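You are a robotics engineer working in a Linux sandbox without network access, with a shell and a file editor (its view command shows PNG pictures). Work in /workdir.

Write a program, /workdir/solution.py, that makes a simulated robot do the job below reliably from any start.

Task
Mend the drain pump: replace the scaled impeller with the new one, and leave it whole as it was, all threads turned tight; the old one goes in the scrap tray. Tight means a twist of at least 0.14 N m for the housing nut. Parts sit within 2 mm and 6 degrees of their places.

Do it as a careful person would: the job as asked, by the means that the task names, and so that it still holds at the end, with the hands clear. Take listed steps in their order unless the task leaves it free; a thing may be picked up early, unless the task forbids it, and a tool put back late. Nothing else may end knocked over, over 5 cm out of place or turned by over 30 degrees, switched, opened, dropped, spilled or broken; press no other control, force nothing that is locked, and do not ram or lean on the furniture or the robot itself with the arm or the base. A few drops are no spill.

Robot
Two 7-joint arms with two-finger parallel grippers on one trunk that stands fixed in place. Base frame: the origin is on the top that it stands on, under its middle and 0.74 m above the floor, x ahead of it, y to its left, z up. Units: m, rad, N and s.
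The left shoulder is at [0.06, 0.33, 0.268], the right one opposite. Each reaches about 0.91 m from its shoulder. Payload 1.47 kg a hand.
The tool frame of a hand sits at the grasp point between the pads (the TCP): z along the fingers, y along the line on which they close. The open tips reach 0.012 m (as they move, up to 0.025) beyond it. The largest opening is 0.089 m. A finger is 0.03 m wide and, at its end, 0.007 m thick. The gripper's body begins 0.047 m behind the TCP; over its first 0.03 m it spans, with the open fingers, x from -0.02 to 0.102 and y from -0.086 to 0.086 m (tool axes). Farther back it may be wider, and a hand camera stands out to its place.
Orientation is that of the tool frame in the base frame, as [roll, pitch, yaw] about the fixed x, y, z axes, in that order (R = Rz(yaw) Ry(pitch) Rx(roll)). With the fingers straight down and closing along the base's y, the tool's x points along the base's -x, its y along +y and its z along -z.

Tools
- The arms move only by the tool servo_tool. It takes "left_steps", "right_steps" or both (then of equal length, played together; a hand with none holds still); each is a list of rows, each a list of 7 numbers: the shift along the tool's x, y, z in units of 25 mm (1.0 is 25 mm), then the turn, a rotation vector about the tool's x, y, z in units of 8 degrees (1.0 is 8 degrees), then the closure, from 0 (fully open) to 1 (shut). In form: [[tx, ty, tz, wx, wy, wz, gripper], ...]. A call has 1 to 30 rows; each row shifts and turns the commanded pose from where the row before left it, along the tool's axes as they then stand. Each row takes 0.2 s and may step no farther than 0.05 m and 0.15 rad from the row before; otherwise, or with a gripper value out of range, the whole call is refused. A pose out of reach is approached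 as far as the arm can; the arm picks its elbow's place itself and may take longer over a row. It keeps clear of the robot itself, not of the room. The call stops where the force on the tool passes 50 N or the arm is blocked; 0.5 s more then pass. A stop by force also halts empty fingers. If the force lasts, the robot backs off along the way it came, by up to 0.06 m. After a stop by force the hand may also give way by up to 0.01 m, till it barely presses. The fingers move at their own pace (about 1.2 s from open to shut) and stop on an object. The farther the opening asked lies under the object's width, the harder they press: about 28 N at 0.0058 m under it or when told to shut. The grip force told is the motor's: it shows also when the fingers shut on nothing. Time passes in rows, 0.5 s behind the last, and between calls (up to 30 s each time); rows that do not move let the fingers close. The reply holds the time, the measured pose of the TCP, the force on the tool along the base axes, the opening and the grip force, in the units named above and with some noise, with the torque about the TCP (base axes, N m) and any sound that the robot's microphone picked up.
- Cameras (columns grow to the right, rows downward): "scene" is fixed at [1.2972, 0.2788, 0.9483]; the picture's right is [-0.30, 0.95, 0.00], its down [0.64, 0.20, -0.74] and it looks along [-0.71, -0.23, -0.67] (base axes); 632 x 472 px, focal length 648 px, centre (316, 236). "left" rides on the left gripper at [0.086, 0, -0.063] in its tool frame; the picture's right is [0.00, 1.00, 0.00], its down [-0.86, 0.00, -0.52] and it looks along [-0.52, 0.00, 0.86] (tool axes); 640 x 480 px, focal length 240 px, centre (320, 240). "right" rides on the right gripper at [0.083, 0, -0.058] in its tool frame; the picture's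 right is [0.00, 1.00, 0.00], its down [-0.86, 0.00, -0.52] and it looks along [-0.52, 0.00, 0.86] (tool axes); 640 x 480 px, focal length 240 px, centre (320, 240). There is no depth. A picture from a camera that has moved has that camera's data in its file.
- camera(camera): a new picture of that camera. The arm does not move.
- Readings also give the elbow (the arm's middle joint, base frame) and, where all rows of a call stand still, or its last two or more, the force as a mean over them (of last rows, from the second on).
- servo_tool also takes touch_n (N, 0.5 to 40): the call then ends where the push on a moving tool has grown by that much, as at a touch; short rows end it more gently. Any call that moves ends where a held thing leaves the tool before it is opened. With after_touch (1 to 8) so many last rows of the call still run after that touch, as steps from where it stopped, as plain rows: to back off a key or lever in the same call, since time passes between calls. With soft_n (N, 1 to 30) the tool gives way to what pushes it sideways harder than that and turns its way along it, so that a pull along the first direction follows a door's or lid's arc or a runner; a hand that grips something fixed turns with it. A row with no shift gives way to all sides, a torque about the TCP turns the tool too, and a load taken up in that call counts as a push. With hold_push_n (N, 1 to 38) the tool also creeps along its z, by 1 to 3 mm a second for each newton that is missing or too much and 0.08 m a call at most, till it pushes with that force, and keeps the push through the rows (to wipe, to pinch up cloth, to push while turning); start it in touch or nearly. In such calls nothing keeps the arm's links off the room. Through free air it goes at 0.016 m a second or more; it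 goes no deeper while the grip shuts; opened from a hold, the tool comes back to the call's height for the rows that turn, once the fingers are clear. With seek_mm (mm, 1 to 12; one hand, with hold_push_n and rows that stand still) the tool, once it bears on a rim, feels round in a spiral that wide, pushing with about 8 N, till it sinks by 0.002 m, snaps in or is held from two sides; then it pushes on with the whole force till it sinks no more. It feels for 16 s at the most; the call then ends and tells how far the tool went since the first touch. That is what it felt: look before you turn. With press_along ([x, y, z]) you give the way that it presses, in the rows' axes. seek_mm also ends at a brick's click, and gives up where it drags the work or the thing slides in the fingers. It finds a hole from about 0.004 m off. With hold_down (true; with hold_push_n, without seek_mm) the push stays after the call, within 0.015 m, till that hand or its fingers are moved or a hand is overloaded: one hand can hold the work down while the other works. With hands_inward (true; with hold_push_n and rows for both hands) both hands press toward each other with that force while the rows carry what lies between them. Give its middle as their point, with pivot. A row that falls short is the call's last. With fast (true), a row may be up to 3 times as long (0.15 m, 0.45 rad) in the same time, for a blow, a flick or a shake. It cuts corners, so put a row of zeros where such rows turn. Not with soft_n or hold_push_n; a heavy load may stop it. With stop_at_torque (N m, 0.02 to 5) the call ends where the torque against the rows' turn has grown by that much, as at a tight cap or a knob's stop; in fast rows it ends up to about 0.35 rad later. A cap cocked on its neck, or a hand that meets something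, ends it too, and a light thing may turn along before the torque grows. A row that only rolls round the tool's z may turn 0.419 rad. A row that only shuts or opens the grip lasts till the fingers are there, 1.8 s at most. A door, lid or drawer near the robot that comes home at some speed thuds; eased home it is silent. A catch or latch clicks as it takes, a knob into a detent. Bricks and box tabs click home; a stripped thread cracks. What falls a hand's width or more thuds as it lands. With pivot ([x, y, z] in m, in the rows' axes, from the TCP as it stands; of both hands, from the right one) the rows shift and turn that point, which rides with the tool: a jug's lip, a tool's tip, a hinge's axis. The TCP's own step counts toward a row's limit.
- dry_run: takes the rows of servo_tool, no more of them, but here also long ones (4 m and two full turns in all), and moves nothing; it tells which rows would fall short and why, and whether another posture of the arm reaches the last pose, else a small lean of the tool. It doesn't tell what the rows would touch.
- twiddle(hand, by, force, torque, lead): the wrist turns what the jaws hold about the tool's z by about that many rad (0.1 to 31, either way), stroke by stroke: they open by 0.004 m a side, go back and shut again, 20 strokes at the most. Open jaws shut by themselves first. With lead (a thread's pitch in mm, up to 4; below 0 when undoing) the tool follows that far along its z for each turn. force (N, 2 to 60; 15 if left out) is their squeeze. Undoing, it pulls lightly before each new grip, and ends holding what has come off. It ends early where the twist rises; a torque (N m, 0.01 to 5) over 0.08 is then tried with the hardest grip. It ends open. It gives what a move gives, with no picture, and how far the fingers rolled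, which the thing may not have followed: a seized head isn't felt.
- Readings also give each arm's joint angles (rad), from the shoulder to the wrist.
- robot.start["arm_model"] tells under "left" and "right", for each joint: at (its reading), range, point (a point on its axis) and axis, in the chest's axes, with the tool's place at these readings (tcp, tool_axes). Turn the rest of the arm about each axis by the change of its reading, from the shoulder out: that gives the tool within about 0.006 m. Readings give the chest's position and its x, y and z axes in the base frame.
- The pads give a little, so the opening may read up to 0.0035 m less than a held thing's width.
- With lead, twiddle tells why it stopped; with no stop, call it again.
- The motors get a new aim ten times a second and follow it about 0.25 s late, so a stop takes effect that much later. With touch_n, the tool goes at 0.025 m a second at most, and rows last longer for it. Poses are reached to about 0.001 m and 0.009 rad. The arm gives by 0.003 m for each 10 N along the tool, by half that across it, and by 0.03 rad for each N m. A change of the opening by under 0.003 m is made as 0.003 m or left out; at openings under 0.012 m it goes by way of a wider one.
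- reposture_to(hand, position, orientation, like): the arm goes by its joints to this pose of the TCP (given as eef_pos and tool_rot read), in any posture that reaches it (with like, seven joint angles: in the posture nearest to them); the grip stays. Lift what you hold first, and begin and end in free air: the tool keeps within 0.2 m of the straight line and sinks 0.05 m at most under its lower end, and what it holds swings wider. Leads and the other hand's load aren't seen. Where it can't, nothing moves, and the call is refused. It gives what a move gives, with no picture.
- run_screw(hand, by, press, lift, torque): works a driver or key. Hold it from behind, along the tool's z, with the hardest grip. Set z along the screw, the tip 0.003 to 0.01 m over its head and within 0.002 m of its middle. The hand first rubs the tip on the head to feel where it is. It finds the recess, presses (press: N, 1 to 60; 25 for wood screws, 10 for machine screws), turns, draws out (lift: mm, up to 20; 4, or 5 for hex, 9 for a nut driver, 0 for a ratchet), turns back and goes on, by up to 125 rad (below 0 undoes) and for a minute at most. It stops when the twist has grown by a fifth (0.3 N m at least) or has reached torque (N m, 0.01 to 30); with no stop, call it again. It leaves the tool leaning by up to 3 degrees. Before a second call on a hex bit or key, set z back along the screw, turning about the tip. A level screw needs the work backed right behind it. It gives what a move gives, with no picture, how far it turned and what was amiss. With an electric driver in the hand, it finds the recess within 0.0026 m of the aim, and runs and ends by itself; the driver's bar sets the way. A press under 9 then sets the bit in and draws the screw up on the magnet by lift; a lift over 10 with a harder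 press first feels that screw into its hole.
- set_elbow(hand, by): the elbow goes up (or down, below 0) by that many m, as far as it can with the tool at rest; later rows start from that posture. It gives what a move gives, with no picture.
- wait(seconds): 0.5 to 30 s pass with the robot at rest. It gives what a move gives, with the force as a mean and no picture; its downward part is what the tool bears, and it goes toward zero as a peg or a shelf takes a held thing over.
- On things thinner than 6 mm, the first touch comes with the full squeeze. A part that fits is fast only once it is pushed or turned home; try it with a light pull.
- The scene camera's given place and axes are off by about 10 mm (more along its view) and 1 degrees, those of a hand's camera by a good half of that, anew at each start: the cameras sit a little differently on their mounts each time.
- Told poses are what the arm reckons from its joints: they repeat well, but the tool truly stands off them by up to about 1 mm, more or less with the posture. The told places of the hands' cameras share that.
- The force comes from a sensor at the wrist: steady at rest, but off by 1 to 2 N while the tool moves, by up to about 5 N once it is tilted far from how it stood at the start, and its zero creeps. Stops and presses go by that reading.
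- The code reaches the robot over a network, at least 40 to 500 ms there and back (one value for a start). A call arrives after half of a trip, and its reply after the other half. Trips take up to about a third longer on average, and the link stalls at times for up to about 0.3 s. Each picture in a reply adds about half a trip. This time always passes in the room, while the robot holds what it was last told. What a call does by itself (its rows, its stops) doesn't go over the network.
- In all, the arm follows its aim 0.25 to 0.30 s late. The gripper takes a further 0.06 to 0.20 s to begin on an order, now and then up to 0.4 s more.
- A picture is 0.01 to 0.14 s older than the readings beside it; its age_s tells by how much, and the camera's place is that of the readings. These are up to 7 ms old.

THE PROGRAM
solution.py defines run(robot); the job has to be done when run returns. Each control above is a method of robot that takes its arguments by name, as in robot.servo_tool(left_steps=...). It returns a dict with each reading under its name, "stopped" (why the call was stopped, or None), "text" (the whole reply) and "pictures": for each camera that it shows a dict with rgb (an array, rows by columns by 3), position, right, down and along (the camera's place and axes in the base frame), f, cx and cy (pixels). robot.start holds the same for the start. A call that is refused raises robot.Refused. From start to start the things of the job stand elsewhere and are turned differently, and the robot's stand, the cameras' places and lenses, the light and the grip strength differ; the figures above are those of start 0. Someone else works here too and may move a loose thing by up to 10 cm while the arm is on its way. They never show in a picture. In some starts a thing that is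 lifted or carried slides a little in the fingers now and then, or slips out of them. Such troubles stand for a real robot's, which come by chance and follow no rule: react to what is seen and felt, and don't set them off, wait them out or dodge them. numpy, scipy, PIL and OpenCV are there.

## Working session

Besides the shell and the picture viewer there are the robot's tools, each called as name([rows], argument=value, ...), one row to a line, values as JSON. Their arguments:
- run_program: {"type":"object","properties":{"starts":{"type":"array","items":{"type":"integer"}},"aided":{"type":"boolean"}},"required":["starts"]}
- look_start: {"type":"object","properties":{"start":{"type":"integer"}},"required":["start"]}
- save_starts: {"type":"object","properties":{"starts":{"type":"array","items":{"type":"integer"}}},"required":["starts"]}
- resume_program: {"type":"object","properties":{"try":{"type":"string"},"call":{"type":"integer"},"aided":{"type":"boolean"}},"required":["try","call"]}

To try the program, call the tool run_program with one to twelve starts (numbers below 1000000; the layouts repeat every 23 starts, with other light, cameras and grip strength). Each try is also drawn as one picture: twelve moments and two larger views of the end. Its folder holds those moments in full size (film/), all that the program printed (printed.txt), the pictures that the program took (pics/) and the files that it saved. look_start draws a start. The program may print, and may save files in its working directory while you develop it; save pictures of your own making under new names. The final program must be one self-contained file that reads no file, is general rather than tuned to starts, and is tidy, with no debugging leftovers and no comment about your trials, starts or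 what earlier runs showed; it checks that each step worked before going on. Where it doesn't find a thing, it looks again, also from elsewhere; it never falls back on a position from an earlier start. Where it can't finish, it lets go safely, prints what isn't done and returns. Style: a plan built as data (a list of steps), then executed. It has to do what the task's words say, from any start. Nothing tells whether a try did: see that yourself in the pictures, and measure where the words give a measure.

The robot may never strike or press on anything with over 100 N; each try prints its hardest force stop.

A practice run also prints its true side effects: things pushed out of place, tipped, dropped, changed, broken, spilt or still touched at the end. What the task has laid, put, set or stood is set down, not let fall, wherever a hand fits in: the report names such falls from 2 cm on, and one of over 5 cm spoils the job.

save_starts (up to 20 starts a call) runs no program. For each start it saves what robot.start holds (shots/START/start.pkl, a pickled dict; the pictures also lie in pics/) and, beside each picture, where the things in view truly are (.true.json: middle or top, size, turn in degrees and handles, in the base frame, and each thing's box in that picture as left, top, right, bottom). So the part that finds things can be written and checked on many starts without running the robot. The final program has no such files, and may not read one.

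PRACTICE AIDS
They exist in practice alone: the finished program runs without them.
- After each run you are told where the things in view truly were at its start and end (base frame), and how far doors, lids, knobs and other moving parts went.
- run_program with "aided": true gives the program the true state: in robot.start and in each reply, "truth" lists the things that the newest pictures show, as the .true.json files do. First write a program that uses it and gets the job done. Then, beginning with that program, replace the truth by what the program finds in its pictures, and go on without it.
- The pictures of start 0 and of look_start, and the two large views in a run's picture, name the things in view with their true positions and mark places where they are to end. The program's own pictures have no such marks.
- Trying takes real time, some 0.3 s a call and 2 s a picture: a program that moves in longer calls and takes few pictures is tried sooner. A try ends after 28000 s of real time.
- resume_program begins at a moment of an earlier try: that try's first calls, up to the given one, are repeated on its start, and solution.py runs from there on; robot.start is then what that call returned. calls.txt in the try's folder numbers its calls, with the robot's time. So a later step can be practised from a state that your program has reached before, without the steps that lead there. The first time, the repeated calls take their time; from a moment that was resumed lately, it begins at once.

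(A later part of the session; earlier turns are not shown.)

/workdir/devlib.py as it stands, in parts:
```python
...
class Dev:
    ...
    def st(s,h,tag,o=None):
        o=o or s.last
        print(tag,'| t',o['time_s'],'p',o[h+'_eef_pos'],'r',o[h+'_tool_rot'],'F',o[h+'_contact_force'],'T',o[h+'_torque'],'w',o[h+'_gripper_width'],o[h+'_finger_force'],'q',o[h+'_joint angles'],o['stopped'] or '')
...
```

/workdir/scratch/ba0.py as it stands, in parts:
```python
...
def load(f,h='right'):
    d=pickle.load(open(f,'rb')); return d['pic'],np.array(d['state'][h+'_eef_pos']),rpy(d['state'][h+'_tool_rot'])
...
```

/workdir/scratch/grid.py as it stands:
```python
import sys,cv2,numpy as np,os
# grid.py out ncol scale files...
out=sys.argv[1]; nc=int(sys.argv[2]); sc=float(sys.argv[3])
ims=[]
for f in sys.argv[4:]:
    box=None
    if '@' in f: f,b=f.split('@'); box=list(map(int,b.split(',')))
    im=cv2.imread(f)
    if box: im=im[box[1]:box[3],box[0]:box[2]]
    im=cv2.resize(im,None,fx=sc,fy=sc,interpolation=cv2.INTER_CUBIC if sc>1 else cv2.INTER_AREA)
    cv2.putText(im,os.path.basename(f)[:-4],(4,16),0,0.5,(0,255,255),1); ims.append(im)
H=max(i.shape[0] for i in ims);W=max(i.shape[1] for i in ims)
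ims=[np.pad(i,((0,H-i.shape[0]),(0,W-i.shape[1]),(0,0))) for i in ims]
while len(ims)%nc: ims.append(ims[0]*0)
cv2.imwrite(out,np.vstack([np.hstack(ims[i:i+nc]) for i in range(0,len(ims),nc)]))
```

run_program(starts=[16,17,18,19,20,21,22], aided=true)

```text
start 16: the program ran to its end; ended at 43 s after 24 calls; force stops 0; side effects: none; picture: runs/018_start16/film.png
truly, at the start (base frame, m): new impeller middle [0.276, -0.368, 0.013], turned -143.0 degrees; pump housing middle [0.176, -0.145, 0.085], turned 90.0 degrees; housing nut middle [0.119, -0.145, 0.08], turned 90.0 degrees; housing nut middle [0.194, -0.19, 0.08], turned 90.0 degrees; housing nut middle [0.194, -0.1, 0.08], turned 90.0 degrees; scaled impeller middle [0.17, -0.145, 0.073], turned 90.0 degrees; scrap tray top [0.054, 0.143, 0.004], turned 101.0 degrees
truly, at the end (base frame, m): new impeller middle [0.276, -0.368, 0.013], turned -143.0 degrees; pump housing middle [0.176, -0.145, 0.085], turned 90.0 degrees; housing nut middle [0.119, -0.145, 0.08], turned 90.0 degrees; housing nut middle [0.194, -0.19, 0.08], turned 90.0 degrees; housing nut middle [0.194, -0.1, 0.08], turned 90.0 degrees; scaled impeller middle [0.17, -0.145, 0.073], turned 90.0 degrees; scrap tray top [0.054, 0.143, 0.004], turned 101.0 degrees
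wall start 21:14:07
left [-2.2, 0, 1.3, 1.6, 0, 1.54, 0] -> [-1.991, 0.009, 1.098, 1.595, -0.007, 1.541, 0.009] [0.355, 0.7016, 0.3814] 3.2 None
right [-0.6, 0.1, 0, 1.5, 0, 1.54, 0] -> [-0.504, 0.098, -0.11, 1.503, 0.017, 1.538, -0.012] [0.4736, -0.6151, 0.3754] 2.7 None
right [-2.2, 0, 1.3, 1.6, 0, 1.54, 0] -> [-1.99, -0.005, 1.084, 1.602, 0.007, 1.538, -0.01] [0.3539, -0.7011, 0.382] 3.9 None
wall end 21:14:33 42.3

start 17: the program ran to its end; ended at 34 s after 24 calls; force stops 0; side effects: none; picture: runs/018_start17/film.png
truly, at the start (base frame, m): new impeller middle [0.154, -0.229, 0.013], turned 179.0 degrees; pump housing middle [0.126, -0.095, 0.085], turned 90.0 degrees; housing nut middle [0.069, -0.095, 0.08], turned 90.0 degrees; housing nut middle [0.144, -0.14, 0.08], turned 90.0 degrees; housing nut middle [0.144, -0.05, 0.08], turned 90.0 degrees; scrap tray top [0.108, 0.156, 0.004], turned 83.0 degrees
truly, at the end (base frame, m): new impeller middle [0.154, -0.229, 0.013], turned 179.0 degrees; pump housing middle [0.126, -0.095, 0.085], turned 90.0 degrees; housing nut middle [0.069, -0.095, 0.08], turned 90.0 degrees; housing nut middle [0.144, -0.14, 0.08], turned 90.0 degrees; housing nut middle [0.144, -0.05, 0.08], turned 90.0 degrees; scrap tray top [0.108, 0.156, 0.004], turned 83.0 degrees
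wall start 21:14:04
left [-2.2, 0, 1.3, 1.6, 0, 1.54, 0] -> [-2.098, 0.003, 1.203, 1.599, -0.005, 1.541, 0.003] [0.3546, 0.7009, 0.3817] 2.7 None
right [0.2, 0.1, 0, 1.5, 0, 1.54, 0] -> [0.29, 0.096, -0.101, 1.504, 0.012, 1.538, -0.007] [0.5517, -0.2316, 0.3753] 2.1 None
right [-2.2, 0, 1.3, 1.6, 0, 1.54, 0] -> [-1.981, 0.005, 1.086, 1.597, -0.007, 1.541, 0.01] [0.355, -0.701, 0.3822] 2.7 None
wall end 21:14:28 34.3

start 18: the program ran to its end; ended at 42 s after 24 calls; force stops 0; side effects: none; picture: runs/018_start18/film.png
truly, at the start (base frame, m): new impeller middle [0.209, -0.437, 0.013], turned -170.0 degrees; pump housing middle [0.176, -0.145, 0.085], turned 90.0 degrees; housing nut middle [0.119, -0.145, 0.08], turned 90.0 degrees; housing nut middle [0.194, -0.19, 0.08], turned 90.0 degrees; housing nut middle [0.194, -0.1, 0.08], turned 90.0 degrees; scaled impeller middle [0.17, -0.145, 0.073], turned 90.0 degrees; scrap tray top [0.061, 0.136, 0.004], turned 94.0 degrees
truly, at the end (base frame, m): new impeller middle [0.209, -0.437, 0.013], turned -170.0 degrees; pump housing middle [0.176, -0.145, 0.085], turned 90.0 degrees; housing nut middle [0.119, -0.145, 0.08], turned 90.0 degrees; housing nut middle [0.194, -0.19, 0.08], turned 90.0 degrees; housing nut middle [0.194, -0.1, 0.08], turned 90.0 degrees; scaled impeller middle [0.17, -0.145, 0.073], turned 90.0 degrees; scrap tray top [0.061, 0.136, 0.004], turned 94.0 degrees
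wall start 21:14:07
left [-2.2, 0, 1.3, 1.6, 0, 1.54, 0] -> [-1.99, -0.005, 1.087, 1.602, 0.003, 1.538, 0.002] [0.3542, 0.7007, 0.3818] 3.8 None
right [0.2, 0.1, 0, 1.5, 0, 1.54, 0] -> [0.354, 0.103, -0.171, 1.497, 0.019, 1.546, -0.017] [0.5522, -0.2321, 0.3754] 2.4 None
right [-2.2, 0, 1.3, 1.6, 0, 1.54, 0] -> [-1.965, -0.003, 1.063, 1.6, 0.003, 1.539, -0.003] [0.3541, -0.701, 0.3822] 3.8 None
wall end 21:14:33 42.2

start 19: the program ran to its end; ended at 33 s after 24 calls; force stops 0; side effects: none; picture: runs/018_start19/film.png
truly, at the start (base frame, m): new impeller middle [0.274, -0.309, 0.013], turned 6.0 degrees; pump housing middle [0.176, -0.145, 0.085], turned 90.0 degrees; housing nut middle [0.119, -0.145, 0.08], turned 90.0 degrees; housing nut middle [0.194, -0.19, 0.08], turned 90.0 degrees; housing nut middle [0.194, -0.1, 0.08], turned 90.0 degrees; scaled impeller middle [0.17, -0.145, 0.073], turned 90.0 degrees; scrap tray top [0.054, 0.177, 0.004], turned 104.0 degrees
truly, at the end (base frame, m): new impeller middle [0.274, -0.309, 0.013], turned 6.0 degrees; pump housing middle [0.176, -0.145, 0.085], turned 90.0 degrees; housing nut middle [0.119, -0.145, 0.08], turned 90.0 degrees; housing nut middle [0.194, -0.19, 0.08], turned 90.0 degrees; housing nut middle [0.194, -0.1, 0.08], turned 90.0 degrees; scrap tray top [0.054, 0.177, 0.004], turned 104.0 degrees
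wall start 21:13:55
left [-2.2, 0, 1.3, 1.6, 0, 1.54, 0] -> [-1.986, 0.002, 1.091, 1.599, -0.003, 1.538, 0.002] [0.3552, 0.7014, 0.382] 2.5 None
right [-2.2, 0, 1.3, 1.6, 0, 1.54, 0] -> [-2.005, 0.0, 1.107, 1.599, -0.002, 1.543, 0.003] [0.3542, -0.7009, 0.3822] 3.3 None
wall end 21:14:18 33.3

start 20: the program ran to its end; ended at 34 s after 23 calls; force stops 0; side effects: none; picture: runs/018_start20/film.png
truly, at the start (base frame, m): new impeller middle [0.256, -0.232, 0.013], turned 3.0 degrees; pump housing middle [0.176, 0.055, 0.085], turned 90.0 degrees; housing nut middle [0.119, 0.055, 0.08], turned 90.0 degrees; housing nut middle [0.194, 0.01, 0.08], turned 90.0 degrees; housing nut middle [0.194, 0.1, 0.08], turned 90.0 degrees; scrap tray top [0.206, 0.307, 0.004], turned -58.0 degrees; scrap tray middle [0.206, 0.307, 0.013], turned -58.0 degrees
truly, at the end (base frame, m): new impeller middle [0.256, -0.232, 0.013], turned 3.0 degrees; pump housing middle [0.176, 0.055, 0.085], turned 90.0 degrees; housing nut middle [0.119, 0.055, 0.08], turned 90.0 degrees; housing nut middle [0.194, 0.01, 0.08], turned 90.0 degrees; housing nut middle [0.194, 0.1, 0.08], turned 90.0 degrees; scrap tray top [0.206, 0.307, 0.004], turned -58.0 degrees
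wall start 21:13:55
left [0.9, 0.1, 0, 1.5, 0, 1.54, 0] refused it found no way there; nothing moved
left [0.2, 0.1, 0, 1.5, 0, 1.54, 0] -> [0.346, 0.099, -0.159, 1.503, 0.017, 1.536, -0.01] [0.5527, 0.2305, 0.3752] 2.8 None
left [-2.2, 0, 1.3, 1.6, 0, 1.54, 0] -> [-2.018, 0.007, 1.122, 1.595, -0.007, 1.546, 0.002] [0.3542, 0.7008, 0.3819] 2.6 None
right [0.2, 0.1, 0, 1.5, 0, 1.54, 0] -> [0.311, 0.098, -0.122, 1.501, 0.01, 1.541, -0.01] [0.5516, -0.2313, 0.3754] 2.0 None
right [-2.2, 0, 1.3, 1.6, 0, 1.54, 0] -> [-1.998, -0.007, 1.094, 1.606, 0.005, 1.536, -0.005] [0.3541, -0.701, 0.3817] 3.4 None
wall end 21:14:18 33.6

start 21: the program ran to its end; ended at 34 s after 24 calls; force stops 0; side effects: none; picture: runs/018_start21/film.png
truly, at the start (base frame, m): pump housing middle [0.124, -0.155, 0.085], turned -90.0 degrees; housing nut middle [0.181, -0.155, 0.08], turned -90.0 degrees; housing nut middle [0.106, -0.11, 0.08], turned -90.0 degrees; housing nut middle [0.106, -0.2, 0.08], turned -90.0 degrees; scrap tray top [0.197, -0.362, 0.004], turned -104.0 degrees; leaflet middle [0.491, -0.265, 0.133], turned -86.0 degrees; scrap tray middle [0.197, -0.362, 0.013], turned -104.0 degrees
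truly, at the end (base frame, m): new impeller middle [0.201, 0.145, 0.013], turned -72.0 degrees; pump housing middle [0.124, -0.155, 0.085], turned -90.0 degrees; housing nut middle [0.181, -0.155, 0.08], turned -90.0 degrees; housing nut middle [0.106, -0.11, 0.08], turned -90.0 degrees; housing nut middle [0.106, -0.2, 0.08], turned -90.0 degrees; scrap tray top [0.197, -0.362, 0.004], turned -104.0 degrees
wall start 21:13:53
left [0.2, 0.1, 0, 1.5, 0, 1.54, 0] -> [0.298, 0.098, -0.101, 1.503, 0.009, 1.536, -0.005] [0.5521, 0.2288, 0.3752] 2.7 None
left [-2.2, 0, 1.3, 1.6, 0, 1.54, 0] -> [-2.037, 0.003, 1.14, 1.599, -0.002, 1.543, 0.003] [0.3543, 0.7004, 0.3816] 2.6 None
right [-2.2, 0, 1.3, 1.6, 0, 1.54, 0] -> [-2.002, 0.007, 1.107, 1.595, -0.007, 1.545, 0.005] [0.3543, -0.7009, 0.3823] 2.5 None
wall end 21:14:16 33.5

start 22: the program ran to its end; ended at 42 s after 24 calls; force stops 0; side effects: none; picture: runs/018_start22/film.png
truly, at the start (base frame, m): new impeller middle [0.185, -0.042, 0.013], turned 107.0 degrees; pump housing middle [0.375, 0.056, 0.085], turned 45.0 degrees; housing nut middle [0.335, 0.096, 0.08], turned 45.0 degrees; housing nut middle [0.356, 0.011, 0.08], turned 45.0 degrees; housing nut middle [0.42, 0.075, 0.08], turned 45.0 degrees; scrap tray top [0.632, 0.304, 0.004], turned 35.0 degrees; leaflet middle [0.204, 0.223, 0.133], turned 47.0 degrees; scrap tray middle [0.632, 0.304, 0.013], turned 35.0 degrees
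truly, at the end (base frame, m): new impeller middle [0.185, -0.042, 0.013], turned 107.0 degrees; pump housing middle [0.375, 0.056, 0.085], turned 45.0 degrees; housing nut middle [0.335, 0.096, 0.08], turned 45.0 degrees; housing nut middle [0.356, 0.011, 0.08], turned 45.0 degrees; housing nut middle [0.42, 0.075, 0.08], turned 45.0 degrees; scrap tray top [0.632, 0.304, 0.004], turned 35.0 degrees
wall start 21:13:55
left [-2.2, 0, 1.3, 1.6, 0, 1.54, 0] -> [-2.014, -0.003, 1.112, 1.6, 0.002, 1.541, -0.003] [0.3543, 0.7005, 0.3821] 3.7 None
right [-2.2, 0, 1.3, 1.6, 0, 1.54, 0] -> [-2.042, 0.005, 1.147, 1.597, -0.005, 1.543, 0.002] [0.3544, -0.701, 0.3819] 3.0 None
wall end 21:14:22 42.2
```

```bash
cd /workdir && cat > scratch/data.py <<'E'
import sys,glob,pickle,os; sys.path.insert(0,'/workdir')
from devlib import *
def rundir(s): return [d for d in glob.glob(f'/workdir/runs/01[678]_start{s}')][0]
def survey(s):
    d=rundir(s); out=[]
    for f in sorted(glob.glob(d+'/left?.pkl')+glob.glob(d+'/right?.pkl')):
        o=pickle.load(open(f,'rb')); o['name']=os.path.basename(f)[:-4]; o['hand']=o['name'][:-1]; out.append(o)
    return out
def truth(s):
    T={}
    for o in survey(s):
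        for t in o['truth']:
            if 'centre' in t:
                e=(tuple(t['centre']),t['yaw'])
                if e not in T.setdefault(t['name'],[]): T[t['name']].append(e)
    return T
if __name__=='__main__':
    for s in range(23):
        T=truth(s); st=pickle.load(open(rundir(s)+'/start.pkl','rb'))
        print(s,'L',st['left_eef_pos'],'R',st['right_eef_pos'],'leaf',T.get('leaflet'))
E
python scratch/data.py; for s in 3 8; do python scratch/grid.py scratch/m$s.png 5 0.6 runs/01[678]_start$s/left?.png runs/01[678]_start$s/right?.png; done
```

```text
0 L [0.4092, 0.292, 0.3677] R [0.4345, -0.3298, 0.3576] leaf [((0.243, 0.262, 0.133), 45.0), ((0.254, 0.255, 0.133), 46.0)]
1 L [0.3227, 0.4188, 0.3721] R [0.3158, 0.054, 0.3859] leaf None
2 L [0.3748, 0.2708, 0.3529] R [0.5492, -0.3297, 0.357] leaf [((0.226, 0.243, 0.133), 47.0), ((0.236, 0.238, 0.133), 47.0)]
3 L [0.3959, 0.5233, 0.3393] R [0.3901, 0.0359, 0.3536] leaf None
4 L [0.3915, -0.0103, 0.3942] R [0.3583, -0.4025, 0.3383] leaf None
5 L [0.3489, 0.4809, 0.3947] R [0.3157, 0.0524, 0.395] leaf None
6 L [0.3512, 0.5362, 0.3336] R [0.3902, 0.0311, 0.294] leaf None
7 L [0.428, 0.304, 0.3494] R [0.4335, -0.3293, 0.3485] leaf [((0.257, 0.26, 0.133), 56.0)]
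8 L [0.3761, 0.5191, 0.3188] R [0.4614, 0.0298, 0.3531] leaf [((0.489, 0.16, 0.133), -84.0)]
9 L [0.3482, 0.5379, 0.329] R [0.3189, 0.0245, 0.3717] leaf None
10 L [0.3864, 0.2551, 0.3524] R [0.4337, -0.3298, 0.3516] leaf [((0.213, 0.232, 0.133), 45.0), ((0.225, 0.225, 0.133), 46.0)]
11 L [0.411, 0.4735, 0.3311] R [0.3883, 0.0528, 0.3438] leaf None
12 L [0.3886, 0.0495, 0.3236] R [0.4, -0.233, 0.2943] leaf None
13 L [0.4624, -0.0196, 0.3332] R [0.362, -0.5285, 0.3326] leaf [((0.445, -0.285, 0.133), -110.0)]
14 L [0.4619, -0.0273, 0.3133] R [0.3716, -0.5472, 0.3464] leaf None
15 L [0.3895, -0.0427, 0.3252] R [0.3619, -0.4428, 0.3518] leaf [((0.465, -0.15, 0.133), -99.0)]
16 L [0.456, -0.08, 0.2884] R [0.3461, -0.3777, 0.3535] leaf None
17 L [0.3186, -0.0303, 0.3945] R [0.3457, -0.4264, 0.3848] leaf None
18 L [0.4623, -0.0271, 0.3175] R [0.3467, -0.431, 0.3575] leaf None
19 L [0.3194, -0.027, 0.3953] R [0.4028, -0.516, 0.3816] leaf None
20 L [0.3422, 0.3112, 0.3583] R [0.3894, -0.0443, 0.3008] leaf None
21 L [0.4622, -0.0316, 0.3115] R [0.3251, -0.3783, 0.3792] leaf [((0.491, -0.265, 0.133), -86.0)]
22 L [0.3986, 0.2345, 0.2979] R [0.5497, -0.3308, 0.2981] leaf [((0.204, 0.223, 0.133), 47.0), ((0.218, 0.218, 0.133), 46.0)]
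```

View /workdir/scratch/m3.png

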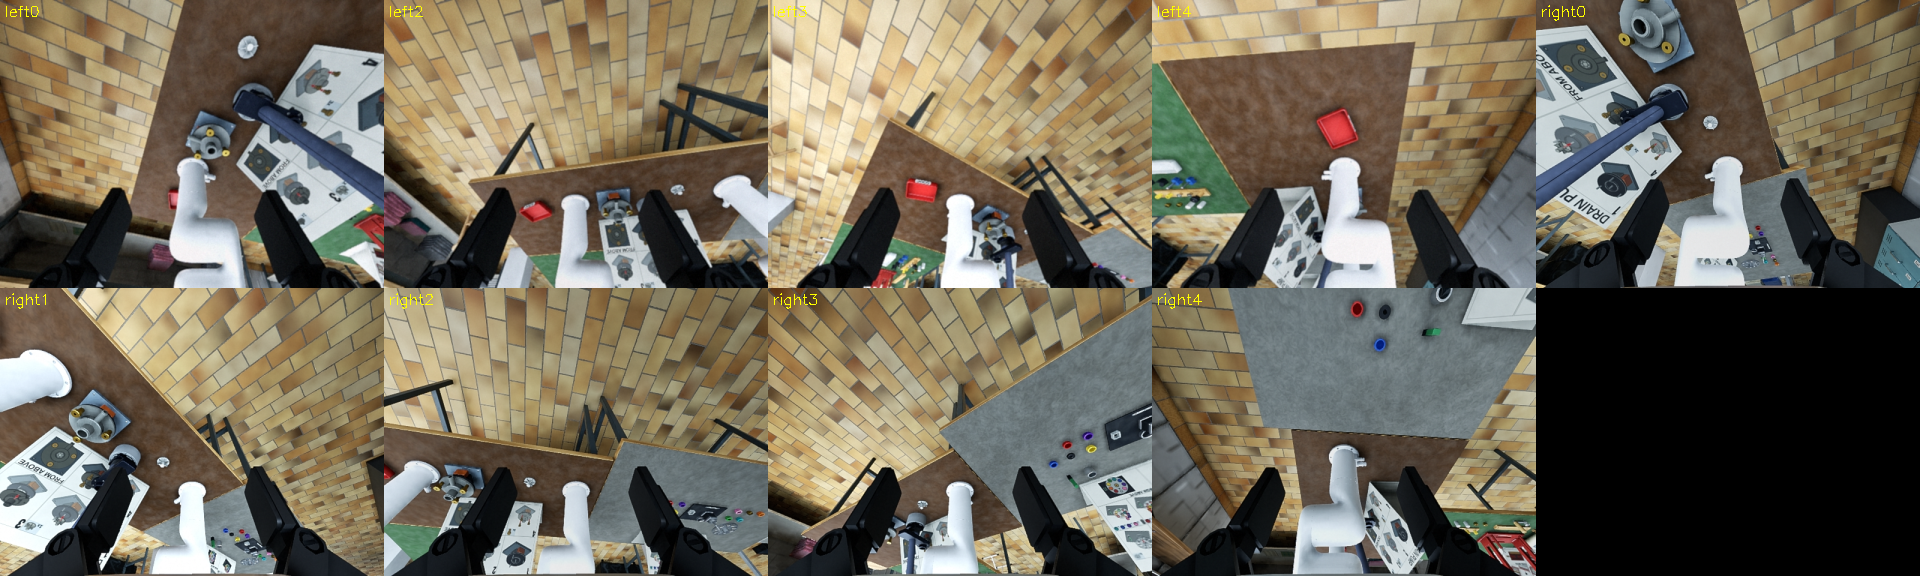

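View /workdir/scratch/m8.png

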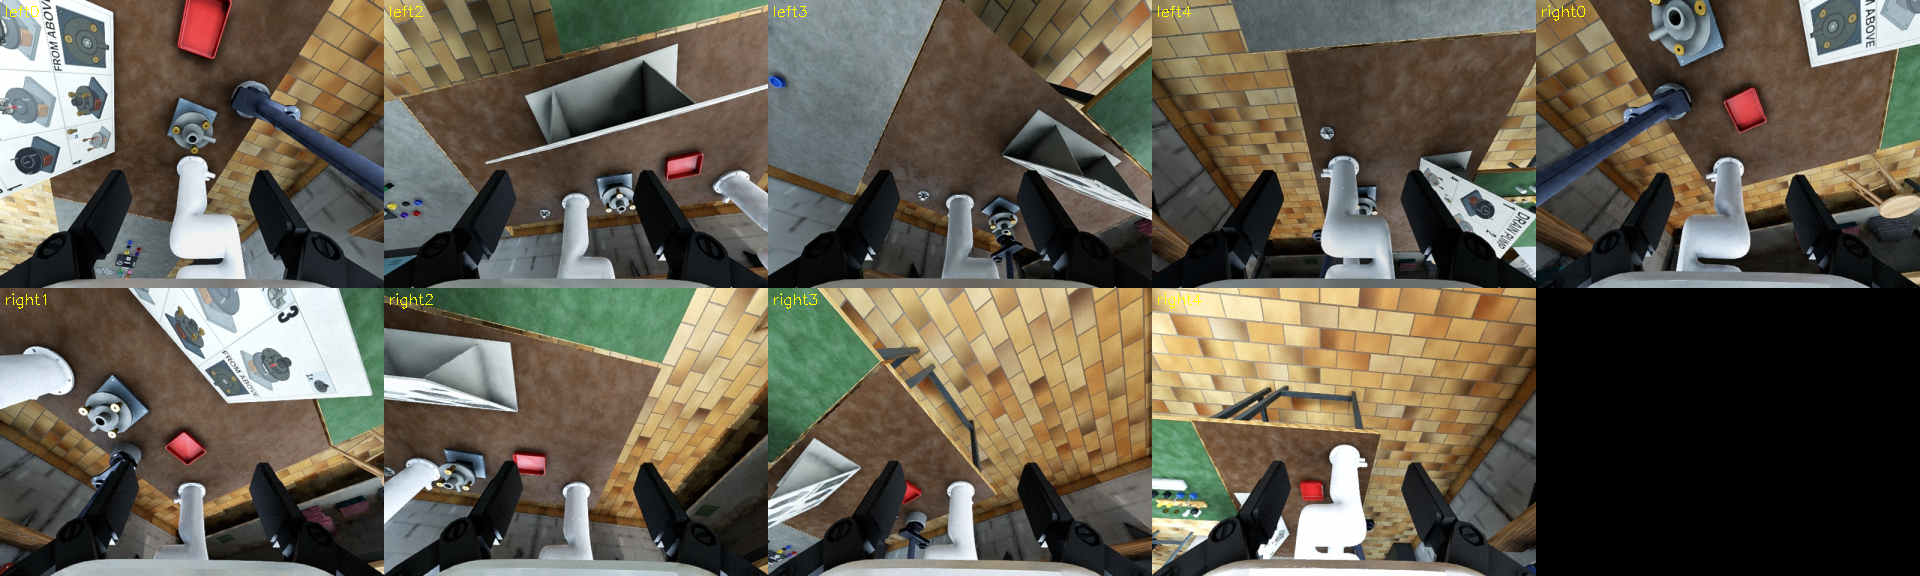

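```bash
cd /workdir && cat > scratch/t1.py <<'E'
import sys; sys.path.insert(0,'/workdir/scratch')
from data import *
for s in (0,2,7,10,22):
    print(s,[(o['name'],o['state'][o['hand']+'_joint angles'][0],[t['centre'][:2] for t in o['truth'] if t['name']=='leaflet']) for o in survey(s)][:7])
for s in range(23):
    st=pickle.load(open(rundir(s)+'/start.pkl','rb'))
    print(s,st['left_joint angles'],st['right_joint angles'],st['chest position'],np.round(st['arm_model']['left']['point'][0],4))
E
python scratch/t1.py; python scratch/grid.py scratch/m0.png 3 0.9 runs/016_start0/left?.png runs/016_start0/right0.png
```

```text
0 [('left0', 1.161, [[0.243, 0.262]]), ('left1', 0.984, []), ('left2', 0.204, [[0.243, 0.262]]), ('left3', -0.578, []), ('left4', -1.447, []), ('right0', 1.136, [[0.254, 0.255]]), ('right1', 0.962, [[0.254, 0.255]])]
2 [('left0', 1.145, [[0.226, 0.243]]), ('left1', 0.974, [[0.226, 0.243]]), ('left2', 0.229, [[0.226, 0.243]]), ('left3', -0.541, []), ('left4', -1.443, []), ('right0', 1.222, [[0.236, 0.238]]), ('right1', 0.932, [[0.236, 0.238]])]
7 [('left0', 1.171, [[0.257, 0.26]]), ('left1', 0.923, [[0.257, 0.26]]), ('left2', 0.248, [[0.257, 0.26]]), ('left3', -0.504, []), ('left4', -1.442, []), ('right0', 1.14, [[0.257, 0.26]]), ('right1', 0.963, [[0.257, 0.26]])]
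10 [('left0', 1.152, [[0.213, 0.232]]), ('left1', 0.976, [[0.213, 0.232]]), ('left2', 0.19, [[0.213, 0.232]]), ('left3', -0.534, []), ('left4', -1.443, []), ('right0', 1.152, [[0.225, 0.225]]), ('right1', 0.977, [[0.225, 0.225]])]
22 [('left0', 1.133, [[0.204, 0.223]]), ('left1', 0.963, [[0.204, 0.223]]), ('left2', 0.215, []), ('left3', -0.534, []), ('left4', -1.449, []), ('right0', 1.162, [[0.218, 0.218]]), ('right1', 0.986, [[0.218, 0.218]])]
0 [1.527, -0.878, -0.838, 1.995, -0.623, 1.778, -2.379] [1.314, -0.714, -0.885, 1.983, -0.534, 1.646, -2.618] [-0.0003, -0.0, 0.268] [0.06 0.33 0.  ]
1 [-0.904, -0.728, 0.353, 2.194, 0.232, 1.642, 2.522] [0.904, -0.038, 0.077, 1.63, 0.003, 1.55, -2.161] [-0.0001, 0.0, 0.2681] [0.06 0.33 0.  ]
2 [1.171, -0.737, -0.642, 2.149, -0.417, 1.618, -2.496] [1.953, -0.805, -1.297, 1.56, -0.787, 1.775, -2.576] [0.0002, 0.0002, 0.2678] [0.06 0.33 0.  ]
3 [-0.972, -0.335, 0.372, 2.033, 0.12, 1.422, 2.505] [0.768, 0.054, 0.072, 1.616, -0.003, 1.471, -2.3] [0.0, -0.0001, 0.268] [0.06 0.33 0.  ]
4 [0.682, 0.016, 0.117, 1.545, -0.002, 1.581, -2.342] [-0.908, -0.677, 0.461, 2.241, 0.283, 1.527, 2.59] [0.0001, -0.0, 0.2679] [0.06 0.33 0.  ]
5 [-1.009, -0.529, 0.363, 2.012, 0.178, 1.63, 2.457] [0.888, -0.035, 0.091, 1.6, 0.003, 1.576, -2.162] [-0.0001, 0.0001, 0.268] [0.06 0.33 0.  ]
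6 [-0.935, -0.429, 0.251, 2.14, 0.105, 1.421, 2.419] [0.744, 0.037, 0.089, 1.808, -0.003, 1.299, -2.309] [-0.0001, -0.0003, 0.268] [0.06 0.33 0.  ]
7 [1.525, -0.867, -0.906, 2.004, -0.654, 1.728, -2.424] [1.318, -0.728, -0.894, 2.009, -0.545, 1.632, -2.609] [0.0001, 0.0, 0.268] [0.06 0.33 0.  ]
8 [-0.792, -0.387, 0.208, 2.154, 0.08, 1.367, 2.529] [0.595, 0.229, 0.162, 1.4, -0.037, 1.517, -2.386] [0.0, -0.0001, 0.268] [0.06 0.33 0.  ]
9 [-0.988, -0.442, 0.286, 2.157, 0.122, 1.41, 2.395] [0.852, -0.124, 0.082, 1.763, 0.01, 1.501, -2.21] [0.0001, -0.0001, 0.268] [0.06 0.33 0.  ]
10 [0.944, -0.579, -0.515, 2.131, -0.272, 1.531, -2.628] [1.316, -0.723, -0.89, 2.0, -0.541, 1.637, -2.613] [-0.0, 0.0001, 0.2679] [0.06 0.33 0.  ]
11 [-0.709, -0.354, 0.265, 2.086, 0.091, 1.398, 2.667] [0.752, 0.089, 0.117, 1.604, -0.01, 1.447, -2.271] [-0.0, 0.0001, 0.268] [0.06 0.33 0.  ]
12 [0.574, -0.162, 0.122, 1.941, 0.019, 1.361, -2.452] [1.335, -0.681, -0.798, 2.238, -0.473, 1.435, -2.409] [-0.0002, 0.0001, 0.268] [0.06 0.33 0.  ]
13 [0.564, 0.195, 0.173, 1.503, -0.035, 1.447, -2.402] [-0.946, -0.419, 0.291, 2.129, 0.119, 1.415, 2.443] [0.0001, -0.0, 0.268] [0.06 0.33 0.  ]
14 [0.532, 0.209, 0.223, 1.545, -0.045, 1.393, -2.384] [-0.944, -0.347, 0.274, 2.035, 0.093, 1.442, 2.442] [0.0, 0.0, 0.268] [0.06 0.33 0.  ]
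15 [0.757, 0.063, 0.094, 1.688, -0.007, 1.391, -2.29] [-0.946, -0.59, 0.415, 2.166, 0.227, 1.527, 2.538] [0.0, 0.0, 0.268] [0.06 0.33 0.  ]
16 [0.749, 0.323, 0.066, 1.454, -0.023, 1.363, -2.325] [-0.958, -0.766, 0.499, 2.222, 0.337, 1.62, 2.573] [-0.0, 0.0, 0.268] [0.06 0.33 0.  ]
17 [0.857, -0.093, 0.086, 1.667, 0.009, 1.571, -2.203] [-0.85, -0.621, 0.34, 2.103, 0.195, 1.632, 2.585] [0.0001, 0.0, 0.2679] [0.06 0.33 0.  ]
18 [0.609, 0.206, 0.133, 1.532, -0.028, 1.405, -2.398] [-0.846, -0.634, 0.344, 2.19, 0.202, 1.555, 2.571] [0.0002, -0.0001, 0.2682] [0.06 0.33 0.  ]
19 [0.628, -0.106, 0.29, 1.672, 0.03, 1.569, -2.224] [-1.145, -0.337, 0.52, 1.888, 0.164, 1.548, 2.489] [-0.0, 0.0001, 0.2681] [0.06 0.33 0.  ]
20 [0.771, -0.757, -0.438, 2.225, -0.297, 1.621, -2.716] [0.642, -0.147, 0.068, 1.99, 0.01, 1.297, -2.435] [-0.0, -0.0002, 0.2679] [0.06 0.33 0.  ]
21 [0.618, 0.216, 0.133, 1.536, -0.028, 1.391, -2.388] [-0.97, -0.806, 0.45, 2.175, 0.319, 1.712, 2.541] [-0.0001, -0.0, 0.2681] [0.06 0.33 0.  ]
22 [1.29, -0.66, -0.766, 2.234, -0.445, 1.433, -2.435] [1.819, -0.627, -1.445, 1.759, -0.62, 1.491, -2.683] [-0.0, -0.0, 0.2679] [0.06 0.33 0.  ]
```

View /workdir/scratch/m0.png

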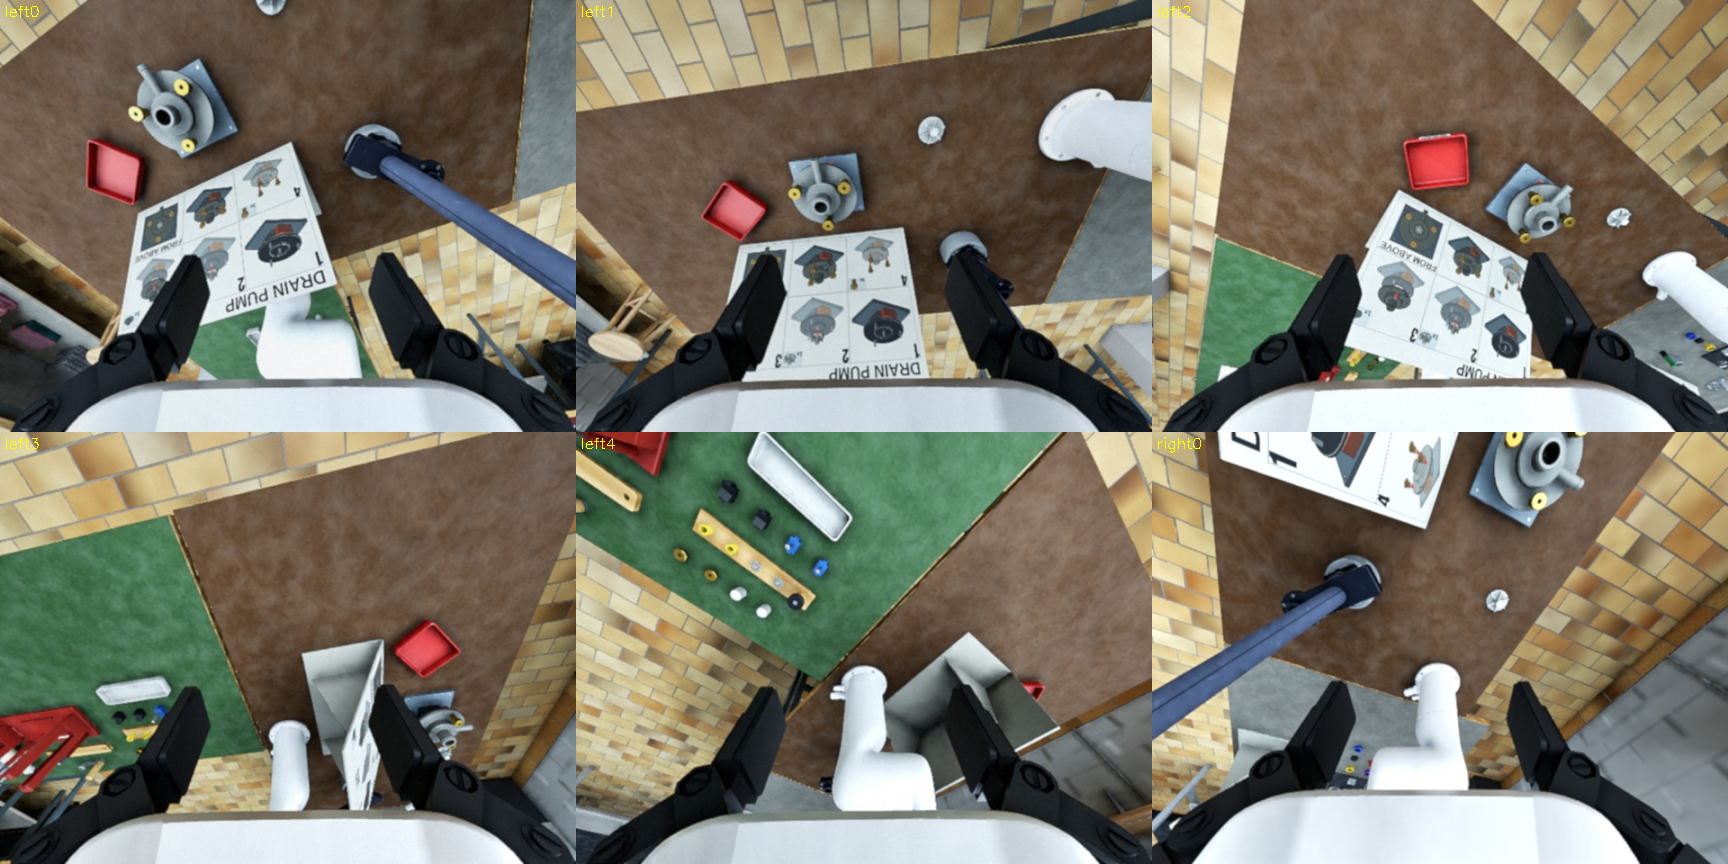

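```bash
cd /workdir && cat > scratch/t2.py <<'E'
import sys; sys.path.insert(0,'/workdir/scratch')
from data import *; from kin import Arm
st=pickle.load(open(rundir(0)+'/start.pkl','rb'))
print(list(st))
for h in ('left','right'):
    m=st['arm_model'][h]; A=Arm(m,np.array(st['chest position']))
    print(h,m['range'])
    P,X,p,R=A.fk([0,0,0,1.57,0,1.57,0]); print(np.c_[P[0],X[0]].round(3),p.round(3),R.round(2))
E
python scratch/t2.py; python scratch/grid.py scratch/m0.png 4 0.75 runs/004_start0/c{0,3}.png runs/004_start0/e{0,2}.png runs/007_start0/h{0,2,3}.png runs/007_start0/p0.png runs/008_start0/i{1,3,5}.png runs/003_start0/a5.png
```

```text
['stopped', 'text', 'time_s', 'left_eef_pos', 'left_tool_rot', 'left_contact_force', 'left_torque', 'left_gripper_width', 'left_finger_force', 'left_joint angles', 'left_elbow', 'right_eef_pos', 'right_tool_rot', 'right_contact_force', 'right_torque', 'right_gripper_width', 'right_finger_force', 'right_joint angles', 'right_elbow', 'chest position', 'chest axes', 'truth', 'pictures', 'arm_model']
left [[-3.05433, 3.05433], [-2.02458, 2.05949], [-3.05433, 3.05433], [-0.05236, 3.15905], [-3.05433, 3.05433], [-1.65806, 3.10669], [-3.05433, 3.05433]]
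[[ 0.06   0.33   0.268  0.     0.    -1.   ]
 [ 0.06   0.33   0.268  0.     1.     0.   ]
 [ 0.06   0.33   0.561  0.     0.    -1.   ]
 [ 0.112  0.33   0.561  0.     1.     0.   ]
 [ 0.455  0.33   0.639 -1.     0.    -0.001]
 [ 0.455  0.33   0.639  0.     1.     0.   ]
 [ 0.531  0.33   0.542 -0.002 -0.     1.   ]] [[0.531 0.33  0.392]] [[[ 1. -0.  0.]
  [-0. -1.  0.]
  [ 0. -0. -1.]]]
right [[-3.05433, 3.05433], [-2.02458, 2.05949], [-3.05433, 3.05433], [-0.05236, 3.15905], [-3.05433, 3.05433], [-1.65806, 3.10669], [-3.05433, 3.05433]]
[[ 0.06  -0.33   0.268  0.     0.     1.   ]
 [ 0.06  -0.33   0.268 -0.     1.     0.   ]
 [ 0.06  -0.33   0.561 -0.     0.     1.   ]
 [ 0.112 -0.33   0.561 -0.     1.    -0.   ]
 [ 0.455 -0.33   0.639  1.     0.     0.001]
 [ 0.455 -0.33   0.639 -0.     1.     0.   ]
 [ 0.531 -0.33   0.542  0.002  0.    -1.   ]] [[ 0.531 -0.33   0.392]] [[[ 1. -0.  0.]
  [-0. -1.  0.]
  [ 0. -0. -1.]]]
```

View /workdir/scratch/m0.png

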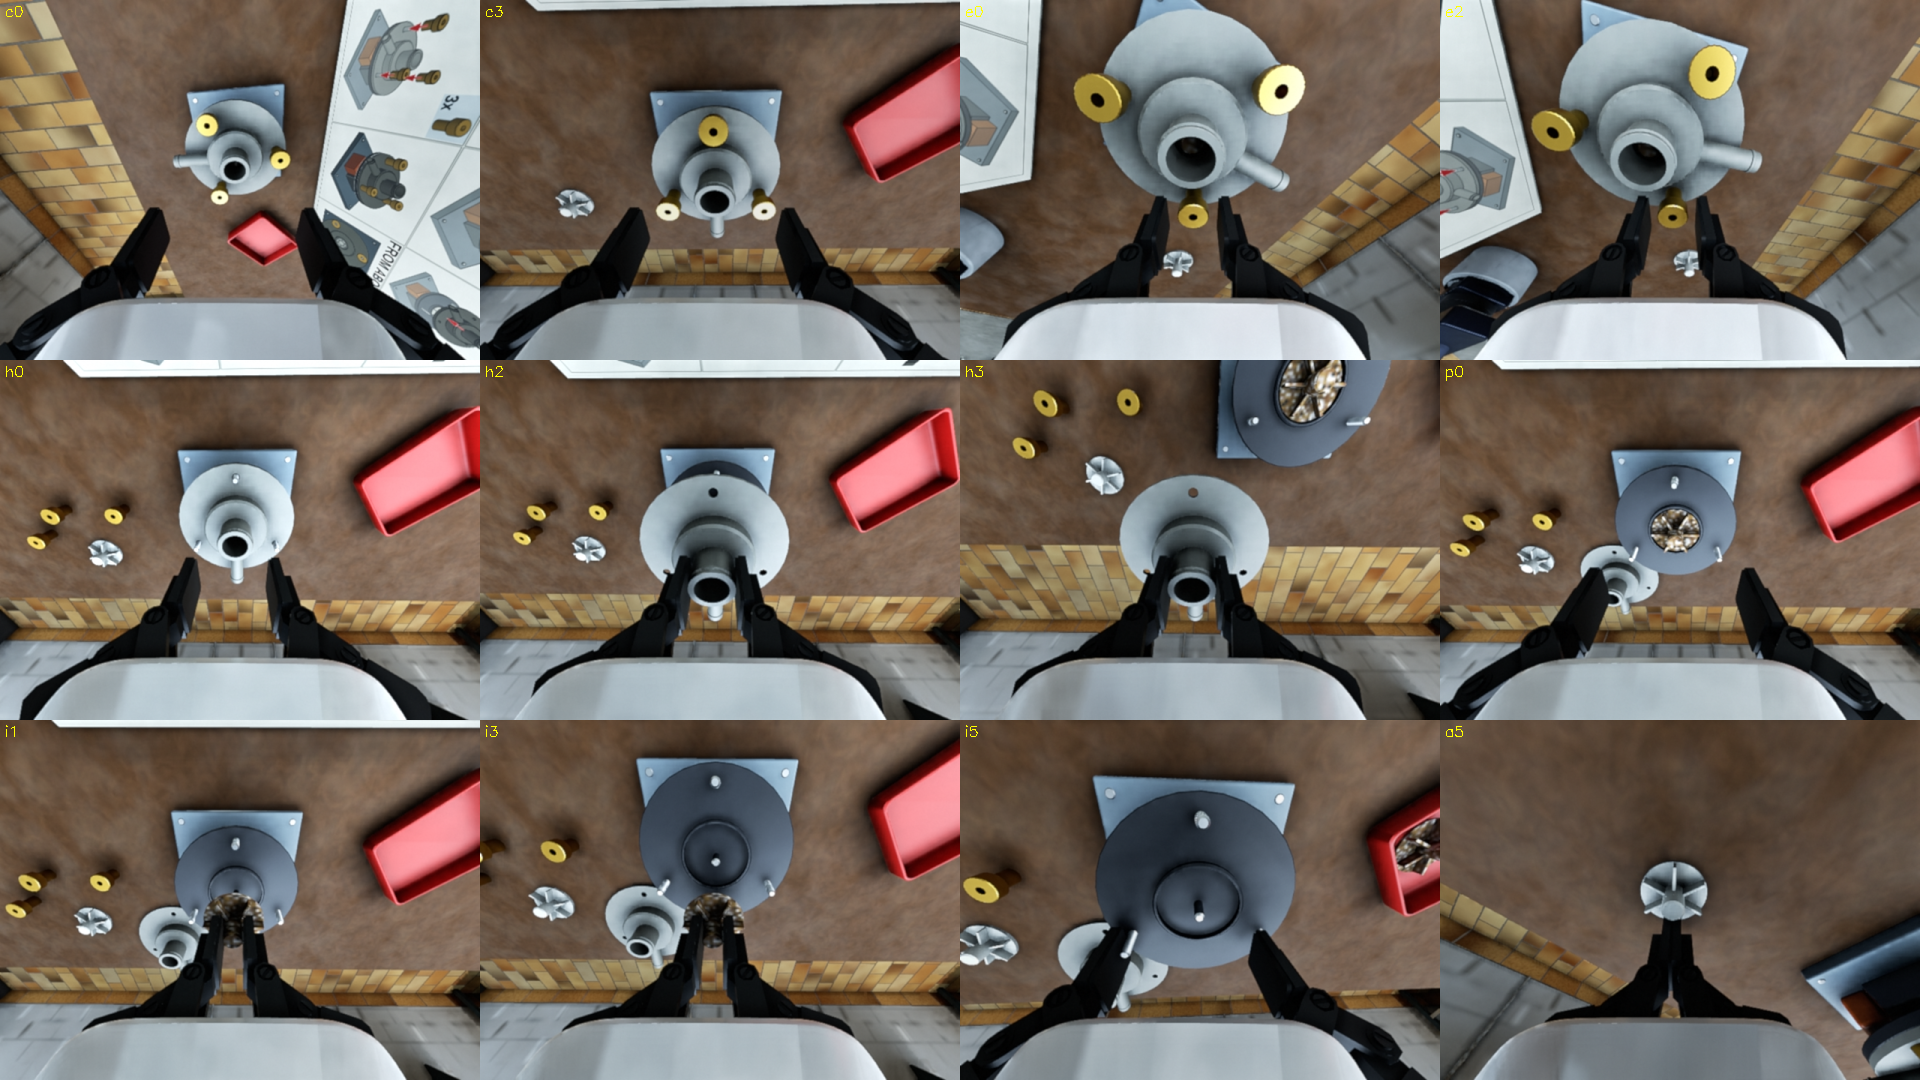

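```bash
cd /workdir && cat > scratch/t3.py <<'E'
import sys; sys.path.insert(0,'/workdir/scratch')
from data import *; from ba0 import proj
ims=[]
for s in range(23):
    V=survey(s); o=[v for v in V if v['name']=='right0'][0]; o2=[v for v in V if v['hand']=='left'][0]
    for o in (o,o2):
        im=o['pic']['rgb']; w=np.median(im[440:475,250:390].reshape(-1,3),0)
        ims.append(cv2.putText(cv2.resize(im[:,:,::-1],None,fx=.36,fy=.36,interpolation=cv2.INTER_AREA),str(s),(4,16),0,.5,(0,255,255),1))
        print(s,o['hand'][0],w,round(o['pic']['f']),np.round(np.std(im[440:475,250:390].astype(float)-cv2.GaussianBlur(im,(0,0),2)[440:475,250:390]),1),end=' | ')
    print()
ims+= [ims[0]*0]*2
cv2.imwrite('scratch/m0.png',np.vstack([np.hstack(ims[i:i+8]) for i in range(0,48,8)]))
E
python scratch/t3.py
```

```text
0 r [240. 249. 255.] 240 0.7 | 0 l [223. 235. 243.] 240 1.4 | 
1 r [252. 254. 254.] 240 10.4 | 1 l [210. 220. 225.] 240 11.5 | 
2 r [170. 181. 190.] 240 11.8 | 2 l [142. 153. 163.] 240 17.3 | 
3 r [202.5 214.  223. ] 240 11.3 | 3 l [182. 192. 204.] 240 10.8 | 
4 r [194. 204. 211.] 240 19.3 | 4 l [145. 154. 155.] 240 14.8 | 
5 r [250. 251. 252.] 240 1.3 | 5 l [235. 246. 251.] 240 8.4 | 
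6 r [194. 203. 199.] 240 11.9 | 6 l [191. 208. 222.] 240 15.5 | 
7 r [209. 222. 235.] 240 13.1 | 7 l [229. 238. 245.] 240 16.9 | 
8 r [124. 129. 132.] 240 11.9 | 8 l [140. 139. 137.] 240 13.8 | 
9 r [218. 226. 238.] 240 13.6 | 9 l [100. 113. 128.] 240 9.5 | 
10 r [181. 184. 173.] 240 17.1 | 10 l [254. 254. 254.] 240 12.9 | 
11 r [156. 174. 186.] 240 20.1 | 11 l [107. 127. 142.] 240 12.5 | 
12 r [226. 242. 250.] 240 17.0 | 12 l [123. 109. 105.] 240 11.6 | 
13 r [116. 126. 134.] 240 11.2 | 13 l [133. 124. 105.] 240 16.7 | 
14 r [229. 239. 243.] 240 22.7 | 14 l [251.5 253.  254. ] 240 13.3 | 
15 r [126. 134. 130.] 240 12.0 | 15 l [191. 187. 179.] 240 8.1 | 
16 r [216. 230. 237.] 240 15.5 | 16 l [143. 139. 139.] 240 15.2 | 
17 r [212. 221. 233.] 240 16.0 | 17 l [190. 205. 217.] 240 13.7 | 
18 r [192. 197. 198.] 240 1.1 | 18 l [213. 219. 222.] 240 19.3 | 
19 r [214. 225. 236.] 240 9.1 | 19 l [195. 202. 209.] 240 20.5 | 
20 r [231.  240.5 240. ] 240 19.9 | 20 l [210. 239. 250.] 240 17.3 | 
21 r [130. 134. 136.] 240 14.7 | 21 l [150. 165. 178.] 240 7.8 | 
22 r [238. 248. 255.] 240 1.8 | 22 l [214. 226. 241.] 240 20.6 | 
```

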